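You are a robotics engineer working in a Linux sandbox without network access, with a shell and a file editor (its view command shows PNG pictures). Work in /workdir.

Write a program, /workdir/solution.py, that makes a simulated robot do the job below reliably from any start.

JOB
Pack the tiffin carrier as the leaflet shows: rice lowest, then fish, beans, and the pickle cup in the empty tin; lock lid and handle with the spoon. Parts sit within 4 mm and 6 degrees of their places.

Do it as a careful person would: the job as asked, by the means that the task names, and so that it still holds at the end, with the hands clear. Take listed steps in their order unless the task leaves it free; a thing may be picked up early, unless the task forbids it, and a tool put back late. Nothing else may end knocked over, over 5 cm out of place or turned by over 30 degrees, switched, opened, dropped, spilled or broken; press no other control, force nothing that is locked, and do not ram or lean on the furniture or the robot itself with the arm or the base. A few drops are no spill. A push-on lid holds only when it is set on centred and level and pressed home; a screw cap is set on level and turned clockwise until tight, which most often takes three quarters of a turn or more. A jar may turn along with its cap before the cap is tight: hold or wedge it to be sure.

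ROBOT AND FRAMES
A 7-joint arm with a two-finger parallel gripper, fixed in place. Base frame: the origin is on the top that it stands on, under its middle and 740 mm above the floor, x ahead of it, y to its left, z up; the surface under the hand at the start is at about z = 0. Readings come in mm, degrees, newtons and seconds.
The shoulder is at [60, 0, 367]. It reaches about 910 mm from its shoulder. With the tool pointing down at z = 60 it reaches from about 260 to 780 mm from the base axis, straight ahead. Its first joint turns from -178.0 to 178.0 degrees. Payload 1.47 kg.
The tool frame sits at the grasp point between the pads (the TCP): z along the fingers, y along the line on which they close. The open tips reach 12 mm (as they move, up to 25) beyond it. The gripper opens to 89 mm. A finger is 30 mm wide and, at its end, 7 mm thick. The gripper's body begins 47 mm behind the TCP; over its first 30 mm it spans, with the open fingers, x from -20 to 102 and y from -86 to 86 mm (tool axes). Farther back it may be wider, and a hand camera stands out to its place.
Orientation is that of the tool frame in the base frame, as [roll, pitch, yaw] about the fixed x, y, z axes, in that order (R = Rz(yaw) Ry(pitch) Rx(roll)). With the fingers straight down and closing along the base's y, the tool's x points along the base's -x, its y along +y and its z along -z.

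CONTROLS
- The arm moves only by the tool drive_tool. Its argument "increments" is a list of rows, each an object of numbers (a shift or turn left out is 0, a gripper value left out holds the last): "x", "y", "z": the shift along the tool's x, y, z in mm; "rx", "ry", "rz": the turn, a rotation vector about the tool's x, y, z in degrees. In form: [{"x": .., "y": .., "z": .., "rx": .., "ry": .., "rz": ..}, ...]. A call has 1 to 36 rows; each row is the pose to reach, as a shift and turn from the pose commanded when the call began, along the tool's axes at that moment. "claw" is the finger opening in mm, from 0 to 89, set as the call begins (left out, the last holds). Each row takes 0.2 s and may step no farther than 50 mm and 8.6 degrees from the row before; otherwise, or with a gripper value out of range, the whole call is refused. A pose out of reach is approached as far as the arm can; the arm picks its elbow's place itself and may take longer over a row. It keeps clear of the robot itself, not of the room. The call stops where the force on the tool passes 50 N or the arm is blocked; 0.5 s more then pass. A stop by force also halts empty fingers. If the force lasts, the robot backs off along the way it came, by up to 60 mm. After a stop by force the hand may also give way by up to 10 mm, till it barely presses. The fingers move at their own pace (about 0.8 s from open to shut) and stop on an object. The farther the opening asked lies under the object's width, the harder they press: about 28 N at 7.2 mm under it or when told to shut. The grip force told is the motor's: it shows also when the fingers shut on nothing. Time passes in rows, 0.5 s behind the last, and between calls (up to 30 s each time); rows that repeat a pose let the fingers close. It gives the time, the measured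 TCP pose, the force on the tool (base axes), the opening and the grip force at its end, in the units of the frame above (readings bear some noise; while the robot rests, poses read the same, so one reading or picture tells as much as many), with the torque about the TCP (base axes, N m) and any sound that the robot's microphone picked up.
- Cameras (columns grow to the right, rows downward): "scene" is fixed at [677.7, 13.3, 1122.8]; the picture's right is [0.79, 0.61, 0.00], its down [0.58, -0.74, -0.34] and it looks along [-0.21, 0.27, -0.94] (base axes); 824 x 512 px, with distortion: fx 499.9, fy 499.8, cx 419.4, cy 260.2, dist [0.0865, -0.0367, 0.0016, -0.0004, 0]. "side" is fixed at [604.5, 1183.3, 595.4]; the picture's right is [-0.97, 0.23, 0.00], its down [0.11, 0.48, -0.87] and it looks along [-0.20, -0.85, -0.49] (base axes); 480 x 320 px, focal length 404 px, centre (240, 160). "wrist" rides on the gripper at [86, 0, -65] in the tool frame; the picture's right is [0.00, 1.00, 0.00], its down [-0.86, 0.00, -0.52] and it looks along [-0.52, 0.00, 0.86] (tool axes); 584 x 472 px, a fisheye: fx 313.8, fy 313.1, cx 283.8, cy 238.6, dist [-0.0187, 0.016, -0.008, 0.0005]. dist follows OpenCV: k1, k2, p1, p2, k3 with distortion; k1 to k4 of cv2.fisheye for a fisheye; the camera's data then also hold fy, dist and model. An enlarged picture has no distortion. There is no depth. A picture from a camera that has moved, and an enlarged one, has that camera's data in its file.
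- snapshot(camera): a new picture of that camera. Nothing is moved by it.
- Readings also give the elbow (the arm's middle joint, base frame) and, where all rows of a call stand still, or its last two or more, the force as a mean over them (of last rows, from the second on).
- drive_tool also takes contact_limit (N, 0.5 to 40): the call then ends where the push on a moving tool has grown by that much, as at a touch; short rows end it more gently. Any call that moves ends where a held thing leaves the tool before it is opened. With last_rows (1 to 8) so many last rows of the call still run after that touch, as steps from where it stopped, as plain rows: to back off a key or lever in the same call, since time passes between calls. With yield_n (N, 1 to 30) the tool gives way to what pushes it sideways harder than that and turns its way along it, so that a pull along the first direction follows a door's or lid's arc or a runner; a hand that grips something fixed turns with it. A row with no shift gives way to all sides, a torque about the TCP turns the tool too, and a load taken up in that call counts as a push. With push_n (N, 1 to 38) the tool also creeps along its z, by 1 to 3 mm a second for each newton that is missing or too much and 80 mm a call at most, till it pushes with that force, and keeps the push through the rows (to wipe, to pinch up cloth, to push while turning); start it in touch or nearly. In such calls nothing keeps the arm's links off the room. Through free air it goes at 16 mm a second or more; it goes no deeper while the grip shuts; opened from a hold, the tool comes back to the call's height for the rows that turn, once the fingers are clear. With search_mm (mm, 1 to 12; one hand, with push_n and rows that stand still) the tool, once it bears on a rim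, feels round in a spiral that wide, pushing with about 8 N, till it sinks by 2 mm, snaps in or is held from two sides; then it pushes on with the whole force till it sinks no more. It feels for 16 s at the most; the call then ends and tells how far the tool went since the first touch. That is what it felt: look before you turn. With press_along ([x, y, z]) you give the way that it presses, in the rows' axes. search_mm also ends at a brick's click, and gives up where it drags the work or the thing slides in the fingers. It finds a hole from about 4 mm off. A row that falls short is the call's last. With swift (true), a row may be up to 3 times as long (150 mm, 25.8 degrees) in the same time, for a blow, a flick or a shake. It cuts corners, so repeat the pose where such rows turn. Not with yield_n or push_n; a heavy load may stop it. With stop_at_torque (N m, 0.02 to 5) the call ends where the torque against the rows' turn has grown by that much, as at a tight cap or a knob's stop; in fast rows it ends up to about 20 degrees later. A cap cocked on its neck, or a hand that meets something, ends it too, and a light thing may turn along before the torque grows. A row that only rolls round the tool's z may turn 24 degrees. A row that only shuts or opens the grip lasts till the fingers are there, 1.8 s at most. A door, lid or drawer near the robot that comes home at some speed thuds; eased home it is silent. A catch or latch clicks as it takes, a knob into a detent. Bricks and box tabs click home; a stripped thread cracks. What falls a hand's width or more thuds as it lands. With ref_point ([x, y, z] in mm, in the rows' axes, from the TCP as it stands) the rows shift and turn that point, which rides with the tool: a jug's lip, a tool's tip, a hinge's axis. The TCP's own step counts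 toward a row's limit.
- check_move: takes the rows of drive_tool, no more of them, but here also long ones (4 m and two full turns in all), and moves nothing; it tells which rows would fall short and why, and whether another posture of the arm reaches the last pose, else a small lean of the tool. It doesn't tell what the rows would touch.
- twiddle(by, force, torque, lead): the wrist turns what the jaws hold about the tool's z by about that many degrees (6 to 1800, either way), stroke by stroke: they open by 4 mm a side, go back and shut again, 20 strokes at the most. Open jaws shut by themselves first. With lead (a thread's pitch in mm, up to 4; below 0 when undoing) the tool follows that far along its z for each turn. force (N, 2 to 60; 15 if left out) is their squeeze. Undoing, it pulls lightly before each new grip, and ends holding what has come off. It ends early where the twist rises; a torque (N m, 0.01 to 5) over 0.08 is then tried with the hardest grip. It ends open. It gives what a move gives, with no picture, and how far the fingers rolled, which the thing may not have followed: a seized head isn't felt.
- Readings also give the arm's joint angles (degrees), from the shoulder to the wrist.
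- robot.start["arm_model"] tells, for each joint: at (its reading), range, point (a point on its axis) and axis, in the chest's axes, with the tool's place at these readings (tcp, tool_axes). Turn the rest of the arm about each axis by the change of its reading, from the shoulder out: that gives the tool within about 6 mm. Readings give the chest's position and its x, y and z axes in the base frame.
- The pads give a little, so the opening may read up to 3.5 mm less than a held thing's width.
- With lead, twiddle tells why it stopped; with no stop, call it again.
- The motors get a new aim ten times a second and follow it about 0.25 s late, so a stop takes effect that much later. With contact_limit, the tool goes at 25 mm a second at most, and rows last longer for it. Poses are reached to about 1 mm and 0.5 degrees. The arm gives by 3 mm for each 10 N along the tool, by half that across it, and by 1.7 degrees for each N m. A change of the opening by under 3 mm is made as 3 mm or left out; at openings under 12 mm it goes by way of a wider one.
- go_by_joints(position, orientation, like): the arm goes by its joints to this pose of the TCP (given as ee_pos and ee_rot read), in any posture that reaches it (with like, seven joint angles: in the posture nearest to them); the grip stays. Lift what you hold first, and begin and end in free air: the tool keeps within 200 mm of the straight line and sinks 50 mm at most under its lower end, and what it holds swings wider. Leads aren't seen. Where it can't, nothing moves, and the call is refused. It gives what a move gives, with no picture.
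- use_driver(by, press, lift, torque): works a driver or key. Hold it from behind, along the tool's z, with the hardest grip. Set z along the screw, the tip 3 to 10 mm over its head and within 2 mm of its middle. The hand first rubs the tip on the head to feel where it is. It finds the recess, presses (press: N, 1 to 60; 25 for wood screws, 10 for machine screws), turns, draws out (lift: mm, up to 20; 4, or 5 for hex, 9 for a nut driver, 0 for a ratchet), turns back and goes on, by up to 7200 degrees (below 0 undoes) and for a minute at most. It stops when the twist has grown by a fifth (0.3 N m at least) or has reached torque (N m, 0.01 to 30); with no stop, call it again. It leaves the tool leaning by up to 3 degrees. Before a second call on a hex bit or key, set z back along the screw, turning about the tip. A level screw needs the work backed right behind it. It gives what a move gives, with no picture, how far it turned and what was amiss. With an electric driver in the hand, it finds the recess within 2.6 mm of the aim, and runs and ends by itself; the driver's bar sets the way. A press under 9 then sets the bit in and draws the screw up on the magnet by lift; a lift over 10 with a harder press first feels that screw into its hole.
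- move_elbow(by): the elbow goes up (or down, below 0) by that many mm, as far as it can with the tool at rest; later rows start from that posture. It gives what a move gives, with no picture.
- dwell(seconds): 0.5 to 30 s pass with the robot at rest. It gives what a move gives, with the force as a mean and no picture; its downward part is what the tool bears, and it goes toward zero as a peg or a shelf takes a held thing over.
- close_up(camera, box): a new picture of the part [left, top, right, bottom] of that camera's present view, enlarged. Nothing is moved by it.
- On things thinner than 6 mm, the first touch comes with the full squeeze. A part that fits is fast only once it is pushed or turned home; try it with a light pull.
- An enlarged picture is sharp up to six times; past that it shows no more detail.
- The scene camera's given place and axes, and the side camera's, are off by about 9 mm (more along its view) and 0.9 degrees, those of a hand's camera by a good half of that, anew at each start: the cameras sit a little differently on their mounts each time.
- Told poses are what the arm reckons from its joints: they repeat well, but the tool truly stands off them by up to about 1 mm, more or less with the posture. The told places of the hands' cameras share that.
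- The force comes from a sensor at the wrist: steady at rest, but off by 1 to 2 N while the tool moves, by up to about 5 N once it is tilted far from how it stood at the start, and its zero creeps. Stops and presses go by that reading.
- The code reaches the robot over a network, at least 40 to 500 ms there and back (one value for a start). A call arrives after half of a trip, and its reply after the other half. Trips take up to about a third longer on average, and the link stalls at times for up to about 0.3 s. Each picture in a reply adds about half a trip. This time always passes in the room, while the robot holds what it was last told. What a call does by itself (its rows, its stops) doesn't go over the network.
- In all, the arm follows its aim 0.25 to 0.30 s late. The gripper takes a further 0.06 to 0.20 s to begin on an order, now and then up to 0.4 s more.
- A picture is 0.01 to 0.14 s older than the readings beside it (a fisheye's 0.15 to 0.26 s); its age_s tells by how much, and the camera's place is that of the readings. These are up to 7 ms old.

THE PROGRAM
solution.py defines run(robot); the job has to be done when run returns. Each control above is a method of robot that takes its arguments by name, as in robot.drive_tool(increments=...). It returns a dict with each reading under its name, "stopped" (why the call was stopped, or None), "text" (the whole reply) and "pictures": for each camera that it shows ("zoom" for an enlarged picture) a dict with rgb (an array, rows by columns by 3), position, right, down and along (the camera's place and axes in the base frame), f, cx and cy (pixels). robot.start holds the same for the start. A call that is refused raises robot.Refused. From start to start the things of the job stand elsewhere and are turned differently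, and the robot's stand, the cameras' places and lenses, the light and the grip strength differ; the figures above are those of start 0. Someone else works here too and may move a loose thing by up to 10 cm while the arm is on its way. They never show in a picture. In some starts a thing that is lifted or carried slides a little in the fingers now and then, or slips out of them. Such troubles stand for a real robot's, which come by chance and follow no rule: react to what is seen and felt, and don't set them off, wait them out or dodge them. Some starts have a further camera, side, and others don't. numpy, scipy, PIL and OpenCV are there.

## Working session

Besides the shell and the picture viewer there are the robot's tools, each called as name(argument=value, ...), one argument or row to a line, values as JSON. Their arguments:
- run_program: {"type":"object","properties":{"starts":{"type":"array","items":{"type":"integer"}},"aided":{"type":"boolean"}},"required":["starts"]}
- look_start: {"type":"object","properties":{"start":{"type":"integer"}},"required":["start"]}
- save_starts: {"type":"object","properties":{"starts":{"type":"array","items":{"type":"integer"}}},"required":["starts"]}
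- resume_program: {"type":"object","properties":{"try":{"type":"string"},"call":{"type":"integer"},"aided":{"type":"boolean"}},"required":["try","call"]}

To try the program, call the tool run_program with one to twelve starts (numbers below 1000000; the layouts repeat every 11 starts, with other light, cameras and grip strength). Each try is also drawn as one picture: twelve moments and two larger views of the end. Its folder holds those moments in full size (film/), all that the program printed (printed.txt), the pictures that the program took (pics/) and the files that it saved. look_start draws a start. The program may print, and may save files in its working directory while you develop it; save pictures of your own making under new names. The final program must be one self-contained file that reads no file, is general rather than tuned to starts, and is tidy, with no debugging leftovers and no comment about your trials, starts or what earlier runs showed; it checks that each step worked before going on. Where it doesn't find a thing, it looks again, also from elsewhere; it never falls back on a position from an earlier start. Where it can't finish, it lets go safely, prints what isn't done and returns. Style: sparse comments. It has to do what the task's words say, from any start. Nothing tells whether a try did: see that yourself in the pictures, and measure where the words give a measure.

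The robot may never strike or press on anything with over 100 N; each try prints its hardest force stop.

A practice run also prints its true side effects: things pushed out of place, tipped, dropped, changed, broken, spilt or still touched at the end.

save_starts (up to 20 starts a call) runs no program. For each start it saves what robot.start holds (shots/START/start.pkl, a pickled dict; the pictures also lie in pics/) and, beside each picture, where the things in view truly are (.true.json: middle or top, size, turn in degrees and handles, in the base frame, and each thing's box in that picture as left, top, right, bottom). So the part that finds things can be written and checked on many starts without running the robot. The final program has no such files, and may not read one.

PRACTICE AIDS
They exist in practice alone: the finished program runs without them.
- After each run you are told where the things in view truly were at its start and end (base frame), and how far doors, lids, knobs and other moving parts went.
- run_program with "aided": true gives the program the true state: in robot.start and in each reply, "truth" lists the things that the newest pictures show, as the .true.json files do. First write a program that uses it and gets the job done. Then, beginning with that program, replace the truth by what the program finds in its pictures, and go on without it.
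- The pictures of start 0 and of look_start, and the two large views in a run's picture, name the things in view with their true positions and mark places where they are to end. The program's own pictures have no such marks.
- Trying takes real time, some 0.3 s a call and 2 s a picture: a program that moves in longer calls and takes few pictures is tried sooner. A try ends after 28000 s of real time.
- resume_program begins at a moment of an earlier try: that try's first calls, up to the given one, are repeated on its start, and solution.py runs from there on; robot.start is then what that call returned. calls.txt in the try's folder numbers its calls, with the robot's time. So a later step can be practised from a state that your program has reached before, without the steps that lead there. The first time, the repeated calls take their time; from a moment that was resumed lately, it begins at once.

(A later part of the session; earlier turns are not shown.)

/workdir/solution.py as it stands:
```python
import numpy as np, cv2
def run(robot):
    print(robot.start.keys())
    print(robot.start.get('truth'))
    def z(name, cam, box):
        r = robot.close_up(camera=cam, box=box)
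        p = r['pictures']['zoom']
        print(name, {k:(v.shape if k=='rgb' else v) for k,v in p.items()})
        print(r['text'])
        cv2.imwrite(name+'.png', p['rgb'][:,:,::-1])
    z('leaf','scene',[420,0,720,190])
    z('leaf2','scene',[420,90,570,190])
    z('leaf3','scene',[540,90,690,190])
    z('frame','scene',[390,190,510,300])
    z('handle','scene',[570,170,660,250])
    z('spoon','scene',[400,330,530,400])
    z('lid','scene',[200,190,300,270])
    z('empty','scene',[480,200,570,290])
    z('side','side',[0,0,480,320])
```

run_program(
  starts=[3],
  aided=true,
)

```text
start 3: the program ran to its end; ended at 4 s after 9 calls; force stops 0; side effects: none; picture: runs/003_start3/film.png
truly, at the start (base frame, mm): carrier frame middle [432.0, 105.0, 106.0], turned 41.0 degrees; rice tin middle [385.0, -80.0, 23.0], turned -101.0 degrees; chilli fish tin middle [703.0, 281.0, 23.0], turned -151.0 degrees; bean tin middle [236.0, 54.0, 23.0], turned 48.0 degrees; empty tin middle [512.0, 220.0, 23.0], turned -40.0 degrees; pickle cup middle [349.0, -281.0, 15.0], turned 140.0 degrees; carrier lid middle [181.0, -150.0, 13.0], turned 91.0 degrees; carrying handle middle [553.0, 407.0, 30.0], turned -81.0 degrees; locking spoon middle [617.0, 8.0, 19.0], turned 43.0 degrees; leaflet middle [315.0, 430.0, 133.0], turned 42.0 degrees
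truly, at the end (base frame, mm): carrier frame middle [432.0, 105.0, 106.0], turned 41.0 degrees; rice tin middle [385.0, -80.0, 23.0], turned -101.0 degrees; chilli fish tin middle [703.0, 281.0, 23.0], turned -151.0 degrees; bean tin middle [236.0, 54.0, 23.0], turned 48.0 degrees; empty tin middle [512.0, 220.0, 23.0], turned -40.0 degrees; pickle cup middle [349.0, -281.0, 15.0], turned 140.0 degrees; carrier lid middle [181.0, -150.0, 13.0], turned 91.0 degrees; carrying handle middle [553.0, 407.0, 30.0], turned -81.0 degrees; locking spoon middle [617.0, 8.0, 19.0], turned 43.0 degrees; leaflet middle [315.0, 430.0, 133.0], turned 42.0 degrees
}
2.72 times; it has an f, cx and cy of its own
leaf2 {'position': array([ 689.6, -144.8, 1040.6]), 'right': array([0.5874, 0.8093, 0.    ]), 'down': array([ 0.7673, -0.5569, -0.3179]), 'along': array([-0.2573,  0.1867, -0.9481]), 'f': 3033.1, 'cx': 25.6, 'cy': 870.0, 'age_s': 0.041, 'rgb': (511, 824, 3)}
5.14 times; it has an f, cx and cy of its own
leaf3 {'position': array([ 689.6, -144.8, 1040.6]), 'right': array([0.5874, 0.8093, 0.    ]), 'down': array([ 0.7673, -0.5569, -0.3179]), 'along': array([-0.2573,  0.1867, -0.9481]), 'f': 3030.7, 'cx': -578.8, 'cy': 866.8, 'age_s': 0.042, 'rgb': (511, 824, 3)}
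5.14 times; it has an f, cx and cy of its own
frame {'position': array([ 689.6, -144.8, 1040.6]), 'right': array([0.5874, 0.8093, 0.    ]), 'down': array([ 0.7673, -0.5569, -0.3179]), 'along': array([-0.2573,  0.1867, -0.9481]), 'f': 2743.4, 'cx': 269.9, 'cy': 326.1, 'age_s': 0.024, 'rgb': (511, 824, 3)}
4.65 times; it has an f, cx and cy of its own
handle {'position': array([ 689.6, -144.8, 1040.6]), 'right': array([0.5874, 0.8093, 0.    ]), 'down': array([ 0.7673, -0.5569, -0.3179]), 'along': array([-0.2573,  0.1867, -0.9481]), 'f': 3790.6, 'cx': -831.9, 'cy': 576.3, 'age_s': 0.025, 'rgb': (511, 824, 3)}
6.42 times; it has an f, cx and cy of its own
spoon {'position': array([ 689.6, -144.8, 1040.6]), 'right': array([0.5874, 0.8093, 0.    ]), 'down': array([ 0.7673, -0.5569, -0.3179]), 'along': array([-0.2573,  0.1867, -0.9481]), 'f': 3755.9, 'cx': 123.3, 'cy': -407.9, 'age_s': 0.026, 'rgb': (511, 824, 3)}
6.36 times; it has an f, cx and cy of its own
lid {'position': array([ 689.6, -144.8, 1040.6]), 'right': array([0.5874, 0.8093, 0.    ]), 'down': array([ 0.7673, -0.5569, -0.3179]), 'along': array([-0.2573,  0.1867, -0.9481]), 'f': 3786.7, 'cx': 1489.1, 'cy': 448.7, 'age_s': 0.017, 'rgb': (511, 824, 3)}
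6.42 times; it has an f, cx and cy of its own
empty {'position': array([ 689.6, -144.8, 1040.6]), 'right': array([0.5874, 0.8093, 0.    ]), 'down': array([ 0.7673, -0.5569, -0.3179]), 'along': array([-0.2573,  0.1867, -0.9481]), 'f': 3354.7, 'cx': -185.9, 'cy': 342.0, 'age_s': 0.032, 'rgb': (511, 824, 3)}
5.68 times; it has an f, cx and cy of its own
side {'position': array([ 180.6, -776.1,  411.3]), 'right': array([ 0.9438, -0.3304,  0.    ]), 'down': array([-0.1132, -0.3233, -0.9395]), 'along': array([ 0.3104,  0.8867, -0.3426]), 'f': 391.7, 'cx': 240.0, 'cy': 160.0, 'age_s': 0.034, 'rgb': (320, 480, 3)}
1.00 times; it has an f, cx and cy of its own
```

```bash
cd /workdir; ls -R runs/003_start3; head -c 2500 runs/003_start3/printed.txt; cat runs/003_start3/calls.txt
```

```text
runs/003_start3:
calls.txt
empty.png
film
film.png
frame.png
handle.png
leaf.png
leaf2.png
leaf3.png
lid.png
pics
printed.txt
side.png
solution.py
spoon.png

runs/003_start3/film:
00_0s.png
01_0s.png
02_0s.png
03_0s.png
04_0s.png
05_0s.png
06_4s.png
07_4s.png
08_4s.png
09_4s.png
10_4s.png
11_4s.png

runs/003_start3/pics:
000_scene.json
000_scene.png
000_side.json
000_side.png
000_wrist.json
000_wrist.png
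001_zoom.json
001_zoom.png
002_zoom.json
002_zoom.png
003_zoom.json
003_zoom.png
004_zoom.json
004_zoom.png
005_zoom.json
005_zoom.png
006_zoom.json
006_zoom.png
007_zoom.json
007_zoom.png
008_zoom.json
008_zoom.png
009_zoom.json
009_zoom.png
dict_keys(['stopped', 'text', 'clock', 'ee_pos', 'ee_rot', 'ft_force', 'ft_torque', 'grip_width', 'grip_force', 'joint angles', 'elbow', 'chest position', 'chest axes', 'truth', 'pictures', 'arm_model'])
[{'name': 'carrier frame', 'centre': [432.0, 105.0, 106.0], 'size': [120.0, 120.0, 212.0], 'yaw': 41.0, 'tilt': 0, 'foot_top_z': [0.0, 212.0]}, {'name': 'rice tin', 'centre': [385.0, -80.0, 23.0], 'size': [123.0, 100.0, 45.0], 'yaw': -101.0, 'tilt': 0, 'foot_top_z': [0.0, 45.0]}, {'name': 'chilli fish tin', 'centre': [703.0, 281.0, 23.0], 'size': [123.0, 100.0, 45.0], 'yaw': -151.0, 'tilt': 0, 'foot_top_z': [0.0, 45.0]}, {'name': 'bean tin', 'centre': [236.0, 54.0, 23.0], 'size': [123.0, 100.0, 45.0], 'yaw': 48.0, 'tilt': 0, 'foot_top_z': [0.0, 45.0]}, {'name': 'empty tin', 'centre': [512.0, 220.0, 23.0], 'size': [123.0, 100.0, 45.0], 'yaw': -40.0, 'tilt': 0, 'foot_top_z': [0.0, 45.0]}, {'name': 'pickle cup', 'centre': [349.0, -281.0, 15.0], 'size': [48.0, 48.0, 30.0], 'yaw': 140.0, 'tilt': 0, 'foot_top_z': [0.0, 30.0]}, {'name': 'carrier lid', 'centre': [181.0, -150.0, 13.0], 'size': [123.0, 100.0, 25.0], 'yaw': 91.0, 'tilt': 0, 'foot_top_z': [0.0, 25.0]}, {'name': 'carrying handle', 'centre': [553.0, 407.0, 30.0], 'size': [123.0, 30.0, 61.0], 'yaw': -81.0, 'tilt': 0, 'foot_top_z': [0.0, 61.0]}, {'name': 'locking spoon', 'centre': [617.0, 8.0, 19.0], 'size': [188.0, 30.0, 8.0], 'yaw': 43.0, 'tilt': 0, 'foot_top_z': [15.0, 23.0]}, {'name': 'leaflet', 'centre': [315.0, 430.0, 133.0], 'size': [420.0, 193.0, 265.0], 'yaw': 42.0, 'tilt':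 0, 'foot_top_z': [0.0, 265.0]}]
leaf {'position': array([ 689.6, -144.8, 1040.6]), 'right': array([0.5874, 0.8093, 0.    ]), 'down': array([ 0.7673, -0.5569, -0.3179]), 'along': array([-0.2573,  0.1867, -0.9481]), 'f': 1605.9, 'cx': 9.9, 'cy': 699.0, 'age_s': 0.016, 'rgb': (511, 824, 3)}
2.72 times; it has an f, cx and cy of its own
leaf2 {'position': array([ 689.6, -144.8, 1040.6]), 'right': array([0.5874, 0.8093, 0.    ]), 'down': array([ 0.7673, -0.5569, -0.3179]), 'along': array([-0.2573,  0.1867, -0.9481]), 'f': 3033.1, 'cx': 25.6, 'cy': 870.0, 'age_s': 0.041, 'rgb': (511, 824, 3)}
5.14 times; it has an f, cx and cy of its own
leaf3 {'position': array([ 689.6, -144.8, 1040.6]), 'right': array([0.5874, 0.8093, 0.    ]), 'down': array([ 0.7673, -0.5569, -0.3179]), 'along': array([-0.2573,  0.1867, -0.9481]), 'f': 3030.7, 'cx': -578.8, 'cy': 866.8, 'age_s': 0.042, 'rgb': (511, 824, 3)}
5.14 times; it has an f, cx and cy of i1 0.2 s close_up
2 0.6 s close_up
3 1.1 s close_up
4 1.6 s close_up
5 2.0 s close_up
6 2.5 s close_up
7 3.0 s close_up
8 3.4 s close_up
9 3.9 s close_up
```

View /workdir/runs/003_start3/film.png

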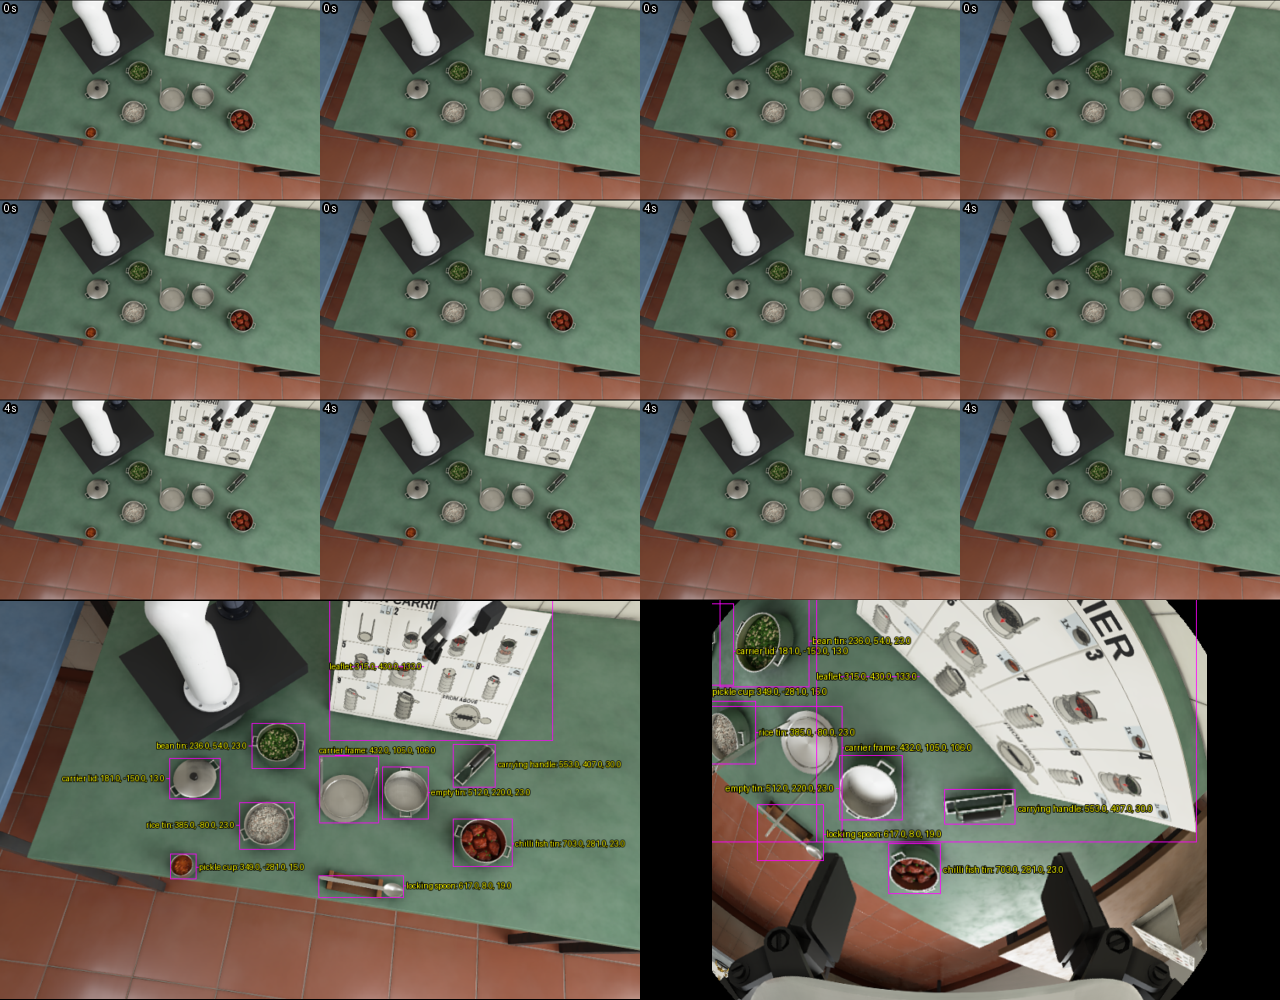

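```bash
cd /workdir/runs/003_start3; python3 -c "
import cv2,numpy as np
r=lambda n:cv2.imread(n+'.png')
cv2.imwrite('/workdir/pics/a.png',np.vstack([np.hstack([r('leaf'),r('leaf2')]),np.hstack([r('leaf3'),r('frame')])]))
cv2.imwrite('/workdir/pics/b.png',np.vstack([np.hstack([r('handle'),r('spoon')]),np.hstack([r('lid'),r('empty')])]))
"
```

```text
(no output)
```

View /workdir/pics/a.png

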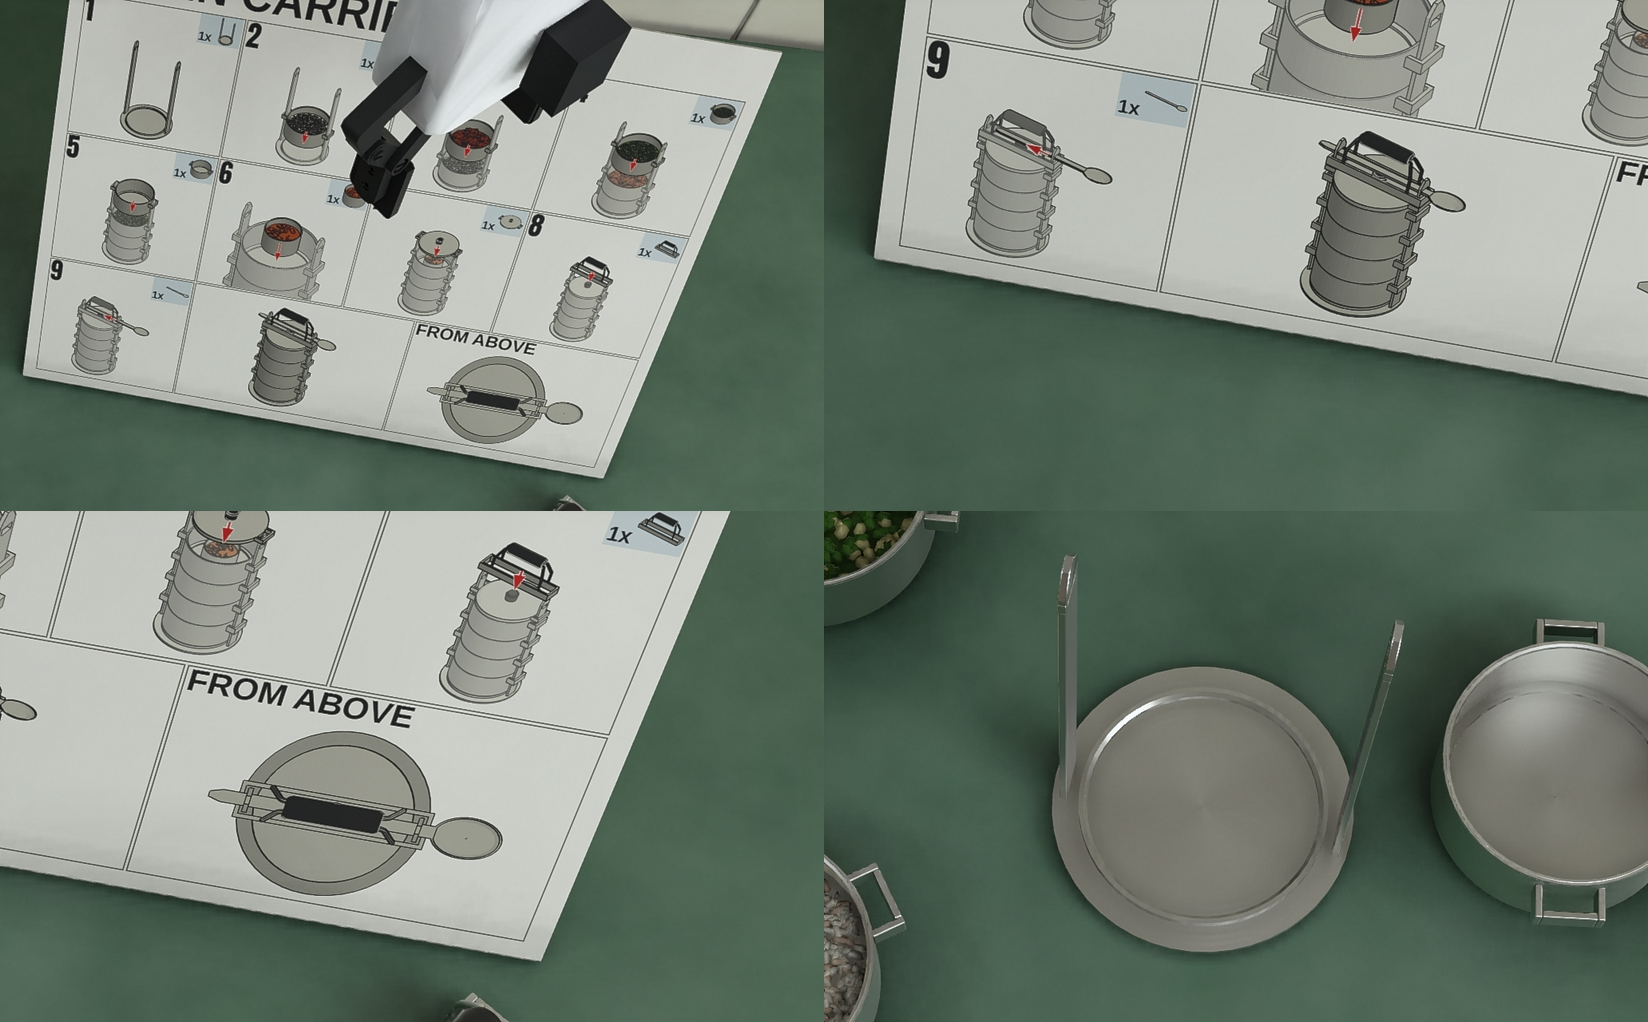

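View /workdir/pics/b.png

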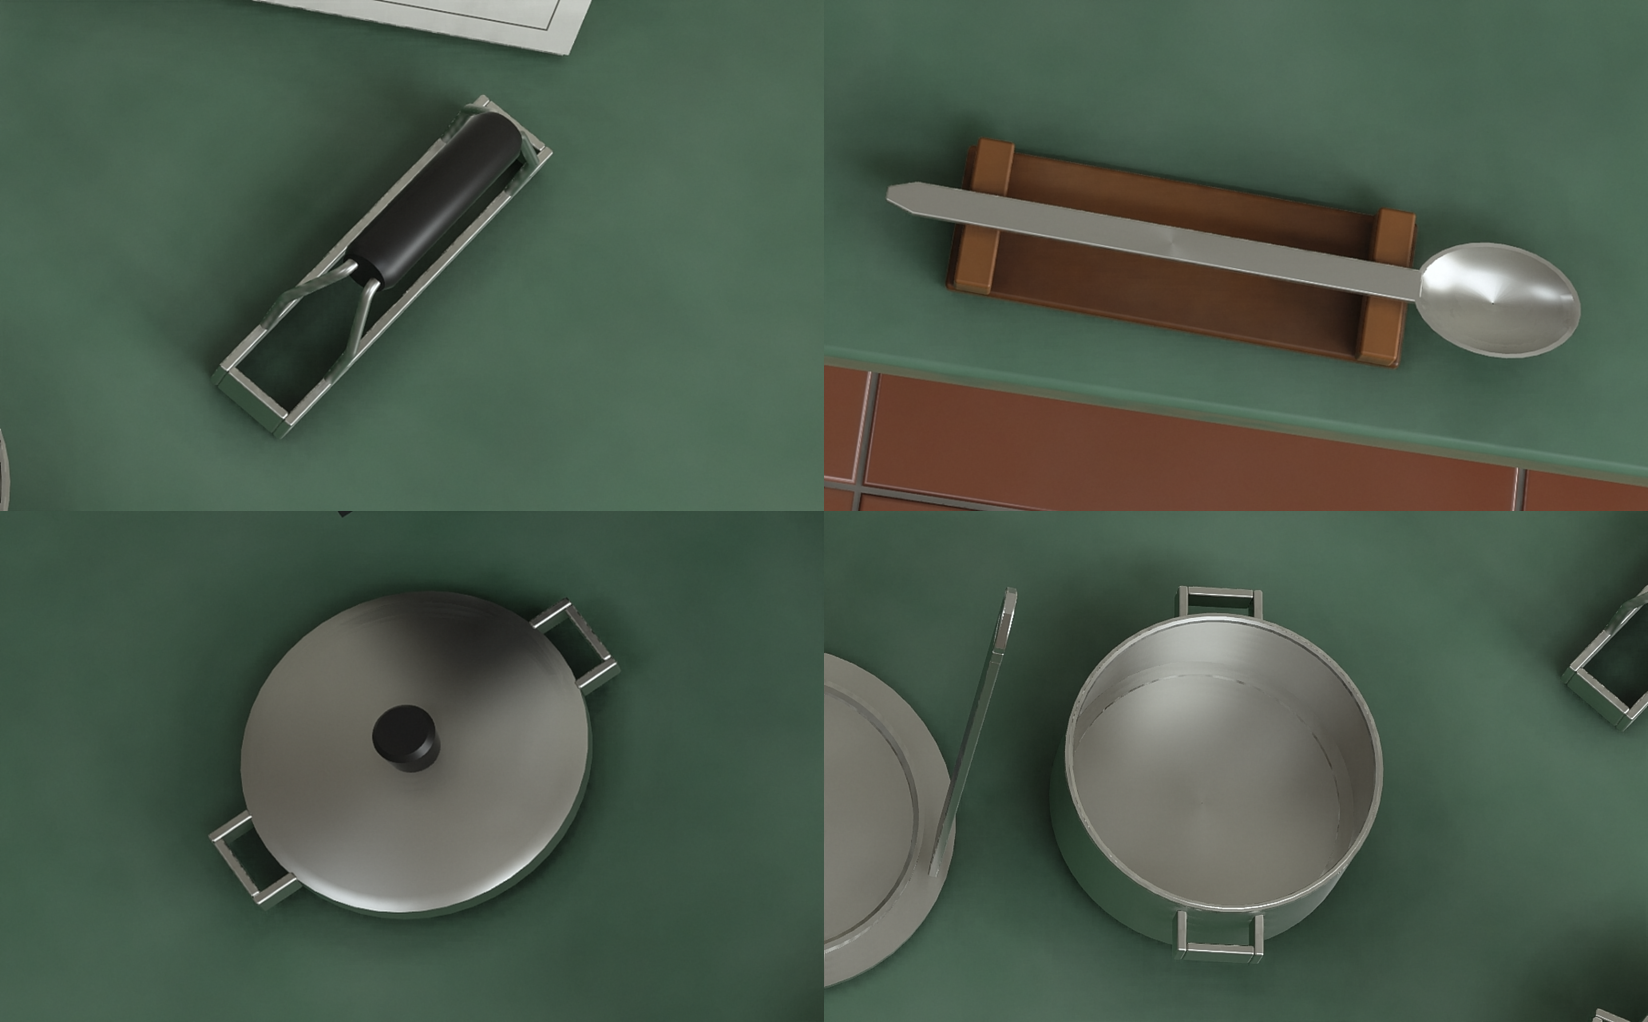

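```bash
mkdir -p /workdir/dev; cd /workdir/dev; cat > ex_base.py <<'EOF'
import numpy as np, cv2, time, pickle
from scipy.spatial.transform import Rotation as Rot

def rpy(a): return Rot.from_euler('xyz', a, degrees=True).as_matrix()
def to_rpy(R): return Rot.from_matrix(R).as_euler('xyz', degrees=True)
def rv(v): return Rot.from_rotvec(v, degrees=True).as_matrix()
def down(yaw, tilt=0.0):
    # tool x towards heading yaw; tilt leans the fingers towards -x
    c, s = np.cos(np.radians(yaw)), np.sin(np.radians(yaw))
    return np.array([[c, s, 0], [s, -c, 0], [0, 0, -1.0]]) @ rv([0, -tilt, 0])

class Arm:
    def __init__(s, robot):
        s.r = robot; s.take(robot.start); s.cp, s.cR = s.p.copy(), s.R.copy(); s.n=0
    def take(s, r):
        s.last = r
        if 'ee_pos' in r:
            s.p = np.array(r['ee_pos'], float); s.R = rpy(r['ee_rot']); s.q = np.array(r['joint angles'])
        return r
    def log(s, tag):
        r = s.last
        print(tag, 't=%.1f' % r['clock'], r['ee_pos'], r['ee_rot'], 'F', r['ft_force'], 'T', r['ft_torque'], 'w', r['grip_width'], r['grip_force'], 'q', r['joint angles'], 'STOP' if r['stopped'] else '', r['stopped'] or '', list(r.get('pictures', {})))
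    def move(s, p, R=None, step=40, astep=8, hold=0, **kw):
        R = s.cR if R is None else R
        p = np.array(p, float)
        while True:
            d = s.cR.T @ (p - s.cp); w = Rot.from_matrix(s.cR.T @ R).as_rotvec(degrees=True)
            n = max(1, int(np.ceil(max(np.linalg.norm(d) / step, np.linalg.norm(w) / astep))))
            m = min(n, 36 - hold)
            rows = [dict(zip(('x', 'y', 'z', 'rx', 'ry', 'rz'), map(float, np.r_[d, w] * (i + 1) / n))) for i in range(m)]
            rows += [rows[-1]] * hold
            t=time.time()
            r = s.take(s.r.drive_tool(increments=rows, **kw))
            s.cp = s.cp + s.cR @ d * m / n; s.cR = s.cR @ rv(w * m / n)
            if r['stopped'] or np.linalg.norm(s.cp - s.p) > 6:
                print('TEXT', r['text'])
                s.cp, s.cR = s.p.copy(), s.R.copy()
                return r
            if m == n: return r
    def grip(s, w, n=4):
        return s.take(s.r.drive_tool(increments=[{}] * n, claw=w))
    def joints(s, p, R, like=None):
        kw = {} if like is None else {'like': [float(x) for x in like]}
        r = s.take(s.r.go_by_joints(position=[float(x) for x in p], orientation=[float(x) for x in to_rpy(R)], **kw))
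        s.cp, s.cR = np.array(p, float), R.copy()
        return r
    def zoom(s, name, cam, box):
        r = s.r.close_up(camera=cam, box=[int(b) for b in box])
        p = r['pictures']['zoom']
        cv2.imwrite(name + '.png', p['rgb'][:, :, ::-1])
        pickle.dump(dict(pic=p, p=s.p, R=s.R, truth=r.get('truth')), open(name + '.pkl', 'wb'))
        return p
    def snap(s, name, cam):
        r = s.r.snapshot(camera=cam)
        p = r['pictures'][cam]
        cv2.imwrite(name + '.png', p['rgb'][:, :, ::-1])
        pickle.dump(dict(pic=p, p=s.p, R=s.R, truth=r.get('truth')), open(name + '.pkl', 'wb'))
        return p
def thing(r, name):
    for t in r['truth']:
        if t['name'] == name: return t
EOF
cat > ex1.py <<'EOF'
def run(robot):
    a = Arm(robot)
    S = robot.start
    fr = thing(S, 'carrier frame'); c = np.array(fr['centre']); y = fr['yaw']
    a.move([430, 105, 400], down(180)); a.log('m'); print(a.last['text'])
    def view(name, target, yaw, tilt, dist, boxes):
        R = down(yaw, tilt)
        look = R @ np.array([-0.518, 0, 0.856])
        p = np.array(target) - look * dist - R @ np.array([86, 0, -65])
        t=time.time()
        a.move(p, R); a.log(name); print('dt', time.time()-t, p)
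        a.snap(name, 'wrist')
        for i, b in enumerate(boxes): a.zoom(name + '_%d' % i, 'wrist', b)
        print('dt', time.time()-t)
    u = np.array([np.cos(np.radians(y)), np.sin(np.radians(y)), 0])
    top = np.array([c[0], c[1], 200])
    view('f1', top - 55 * u, y + 180, 25, 190, [[234, 198, 334, 278], [140, 120, 430, 360]])
    view('f2', top - 55 * u, y + 90, 25, 190, [[234, 198, 334, 278], [140, 120, 430, 360]])
    a.move([430, 105, 400], down(180))
    view('f3', top, y + 90, -30, 260, [[140, 120, 430, 360]])
    a.move([430, 105, 400], down(180))
    for n, nm in [('rice tin', 'rice'), ('carrier lid', 'lid'), ('pickle cup', 'cup')]:
        t = thing(S, n)
        a.move([t['centre'][0], t['centre'][1], 350], down(180))
        view(nm, t['centre'], 180, -20, 200, [[140, 120, 430, 360]])
        a.move([a.p[0], a.p[1], 350])
    a.grip(0); a.log('shut'); a.snap('shut', 'wrist'); a.snap('shut_scene', 'scene'); a.snap('shut_side', 'side')
EOF
cat ex_base.py ex1.py > ../solution.py
```

```text
(no output)
```

run_program(
  starts=[3],
  aided=true,
)

```text
start 3: the program ran to its end; ended at 45 s after 33 calls; force stops 0; side effects: none; picture: runs/004_start3/film.png
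truly, at the start (base frame, mm): carrier frame middle [432.0, 105.0, 106.0], turned 41.0 degrees; rice tin middle [385.0, -80.0, 23.0], turned -101.0 degrees; chilli fish tin middle [703.0, 281.0, 23.0], turned -151.0 degrees; bean tin middle [236.0, 54.0, 23.0], turned 48.0 degrees; empty tin middle [512.0, 220.0, 23.0], turned -40.0 degrees; pickle cup middle [349.0, -281.0, 15.0], turned 140.0 degrees; carrier lid middle [181.0, -150.0, 13.0], turned 91.0 degrees; carrying handle middle [553.0, 407.0, 30.0], turned -81.0 degrees; locking spoon middle [617.0, 8.0, 19.0], turned 43.0 degrees; leaflet middle [315.0, 430.0, 133.0], turned 42.0 degrees
truly, at the end (base frame, mm): carrier frame middle [432.0, 105.0, 106.0], turned 41.0 degrees; rice tin middle [385.0, -80.0, 23.0], turned -101.0 degrees; chilli fish tin middle [703.0, 281.0, 23.0], turned -151.0 degrees; bean tin middle [236.0, 54.0, 23.0], turned 48.0 degrees; empty tin middle [512.0, 220.0, 23.0], turned -40.0 degrees; pickle cup middle [349.0, -281.0, 15.0], turned 140.0 degrees; carrier lid middle [181.0, -150.0, 13.0], turned 91.0 degrees; carrying handle middle [553.0, 407.0, 30.0], turned -81.0 degrees; locking spoon middle [617.0, 8.0, 19.0], turned 43.0 degrees
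m t=2.3 [429.5, 104.5, 399.8] [179.9, 0.1, -180.0] F [0.1, -0.4, 0.0] T [0.05, 0.02, 0.0] w 88.8 0.0 q [27.5, -18.8, -10.0, 123.7, -3.3, 74.8, -161.1]   []
clock: 2.3
ee_pos: [429.5, 104.5, 399.8]
ee_rot: [179.9, 0.1, -180.0]
ft_force: [0.1, -0.4, 0.0]
ft_torque: [0.05, 0.02, 0.0]
grip_width: 88.8
grip_force: 0.0
joint angles: [27.5, -18.8, -10.0, 123.7, -3.3, 74.8, -161.1]
elbow: [24.0, -29.1, 661.1]
joints allow a turn about the tool's z of: [350.0, -20.0]
chest position: [-0.1, 0.1, 367.2]
chest axes: [[1.0, -0.0001, 0.0], [0.0001, 1.0, 0.0], [0.0, 0.0, 1.0]]
f1 t=5.1 [351.1, 33.6, 283.5] [179.9, 25.1, -139.2] F [0.1, 0.3, -0.1] T [-0.04, 0.01, -0.02] w 88.8 0.1 q [57.9, -92.0, -59.7, 165.6, -62.9, 74.1, -175.4]   []
dt 0.9942626953125 [350.85302987  34.46001505 283.24297352]
dt 3.4905495643615723
f2 t=9.7 [356.2, 108.7, 283.6] [179.9, 25.3, 130.8] F [-0.3, -0.2, 0.2] T [0.03, -0.07, 0.04] w 88.8 0.1 q [73.3, -36.5, -33.7, 153.2, -48.4, 69.7, -63.1]   []
dt 1.2080411911010742 [356.03423474 108.55469662 283.24297352]
dt 3.4162468910217285
f3 t=16.6 [456.3, 77.5, 360.4] [-179.9, -30.0, 130.9] F [0.1, -0.2, 0.0] T [0.02, 0.06, -0.02] w 88.8 0.1 q [99.1, -38.1, -83.2, 111.2, -9.8, 85.8, -107.7]   []
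dt 0.9301016330718994 [456.02611723  77.36111379 360.79096262]
dt 2.453514337539673
rice t=23.9 [404.5, -80.0, 127.7] [179.9, -20.2, -180.0] F [-0.2, -0.3, 0.2] T [0.04, -0.03, -0.01] w 88.8 0.1 q [93.5, -62.4, -98.6, 129.4, -60.5, 83.1, -146.0]   []
dt 0.9746041297912598 [404.7839491  -80.         128.81491085]
dt 2.4995534420013428
lid t=31.4 [200.6, -148.7, 118.2] [180.0, -20.3, 179.8] F [-0.3, -0.3, 0.0] T [0.03, -0.03, -0.02] w 88.8 0.0 q [41.2, -94.2, -88.5, 160.3, -82.0, 113.3, -156.4]   []
dt 0.8014669418334961 [ 200.7839491  -150.          118.81491085]
dt 2.1970388889312744
cup t=38.2 [369.2, -280.8, 119.4] [179.9, -20.1, 179.8] F [-0.3, 0.6, 0.6] T [-0.08, -0.07, 0.03] w 88.8 0.0 q [74.7, -90.5, -88.3, 117.6, -85.0, 111.2, -166.5]   []
dt 0.7052640914916992 [ 368.7839491  -281.          120.81491085]
dt 2.0226149559020996
shut t=43.8 [369.3, -280.3, 349.1] [-180.0, -19.9, 179.9] F [-0.4, 0.0, 0.0] T [0.0, -0.05, 0.0] w 0.0 17.2 q [79.9, -73.2, -66.4, 102.6, -63.1, 127.6, -168.2]   []
```

```bash
cd /workdir/runs; ls; cat 004*/printed.txt; ls 004*
```

```text
002_start1
003_start3
004_start3
m t=2.3 [429.5, 104.5, 399.8] [179.9, 0.1, -180.0] F [0.1, -0.4, 0.0] T [0.05, 0.02, 0.0] w 88.8 0.0 q [27.5, -18.8, -10.0, 123.7, -3.3, 74.8, -161.1]   []
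clock: 2.3
ee_pos: [429.5, 104.5, 399.8]
ee_rot: [179.9, 0.1, -180.0]
ft_force: [0.1, -0.4, 0.0]
ft_torque: [0.05, 0.02, 0.0]
grip_width: 88.8
grip_force: 0.0
joint angles: [27.5, -18.8, -10.0, 123.7, -3.3, 74.8, -161.1]
elbow: [24.0, -29.1, 661.1]
joints allow a turn about the tool's z of: [350.0, -20.0]
chest position: [-0.1, 0.1, 367.2]
chest axes: [[1.0, -0.0001, 0.0], [0.0001, 1.0, 0.0], [0.0, 0.0, 1.0]]
f1 t=5.1 [351.1, 33.6, 283.5] [179.9, 25.1, -139.2] F [0.1, 0.3, -0.1] T [-0.04, 0.01, -0.02] w 88.8 0.1 q [57.9, -92.0, -59.7, 165.6, -62.9, 74.1, -175.4]   []
dt 0.9942626953125 [350.85302987  34.46001505 283.24297352]
dt 3.4905495643615723
f2 t=9.7 [356.2, 108.7, 283.6] [179.9, 25.3, 130.8] F [-0.3, -0.2, 0.2] T [0.03, -0.07, 0.04] w 88.8 0.1 q [73.3, -36.5, -33.7, 153.2, -48.4, 69.7, -63.1]   []
dt 1.2080411911010742 [356.03423474 108.55469662 283.24297352]
dt 3.4162468910217285
f3 t=16.6 [456.3, 77.5, 360.4] [-179.9, -30.0, 130.9] F [0.1, -0.2, 0.0] T [0.02, 0.06, -0.02] w 88.8 0.1 q [99.1, -38.1, -83.2, 111.2, -9.8, 85.8, -107.7]   []
dt 0.9301016330718994 [456.02611723  77.36111379 360.79096262]
dt 2.453514337539673
rice t=23.9 [404.5, -80.0, 127.7] [179.9, -20.2, -180.0] F [-0.2, -0.3, 0.2] T [0.04, -0.03, -0.01] w 88.8 0.1 q [93.5, -62.4, -98.6, 129.4, -60.5, 83.1, -146.0]   []
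dt 0.9746041297912598 [404.7839491  -80.         128.81491085]
dt 2.4995534420013428
lid t=31.4 [200.6, -148.7, 118.2] [180.0, -20.3, 179.8] F [-0.3, -0.3, 0.0] T [0.03, -0.03, -0.02] w 88.8 0.0 q [41.2, -94.2, -88.5, 160.3, -82.0, 113.3, -156.4]   []
dt 0.8014669418334961 [ 200.7839491  -150.          118.81491085]
dt 2.1970388889312744
cup t=38.2 [369.2, -280.8, 119.4] [179.9, -20.1, 179.8] F [-0.3, 0.6, 0.6] T [-0.08, -0.07, 0.03] w 88.8 0.0 q [74.7, -90.5, -88.3, 117.6, -85.0, 111.2, -166.5]   []
dt 0.7052640914916992 [ 368.7839491  -281.          120.81491085]
dt 2.0226149559020996
shut t=43.8 [369.3, -280.3, 349.1] [-180.0, -19.9, 179.9] F [-0.4, 0.0, 0.0] T [0.0, -0.05, 0.0] w 0.0 17.2 q [79.9, -73.2, -66.4, 102.6, -63.1, 127.6, -168.2]   []
calls.txt
cup.pkl
cup.png
cup_0.pkl
cup_0.png
f1.pkl
f1.png
f1_0.pkl
f1_0.png
f1_1.pkl
f1_1.png
f2.pkl
f2.png
f2_0.pkl
f2_0.png
f2_1.pkl
f2_1.png
f3.pkl
f3.png
f3_0.pkl
f3_0.png
film
film.png
lid.pkl
lid.png
lid_0.pkl
lid_0.png
pics
printed.txt
rice.pkl
rice.png
rice_0.pkl
rice_0.png
shut.pkl
shut.png
shut_scene.pkl
shut_scene.png
shut_side.pkl
shut_side.png
solution.py
```

```bash
cd /workdir; cat > dev/mont.py <<'EOF'
import sys,cv2,numpy as np
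# mont.py out cols width files...
out,cols,w=sys.argv[1],int(sys.argv[2]),int(sys.argv[3])
ims=[]
for f in sys.argv[4:]:
    im=cv2.imread(f)
    im=cv2.resize(im,(w,int(im.shape[0]*w/im.shape[1])),interpolation=cv2.INTER_AREA if w<im.shape[1] else cv2.INTER_CUBIC)
    cv2.putText(im,f[-40:],(4,14),0,0.45,(0,255,255),1)
    ims.append(im)
h=max(i.shape[0] for i in ims)
ims=[np.vstack([i,np.zeros((h-i.shape[0],w,3),np.uint8)]) for i in ims]
while len(ims)%cols: ims.append(ims[0]*0)
cv2.imwrite(out,np.vstack([np.hstack(ims[i:i+cols]) for i in range(0,len(ims),cols)]))
EOF
cd runs/004_start3; python3 ../../dev/mont.py ../../pics/a.png 3 584 f1.png f1_0.png f1_1.png f2.png f2_0.png f2_1.png; python3 ../../dev/mont.py ../../pics/b.png 3 584 f3_0.png rice_0.png lid_0.png cup_0.png shut.png shut_side.png
```

```text
(no output)
```

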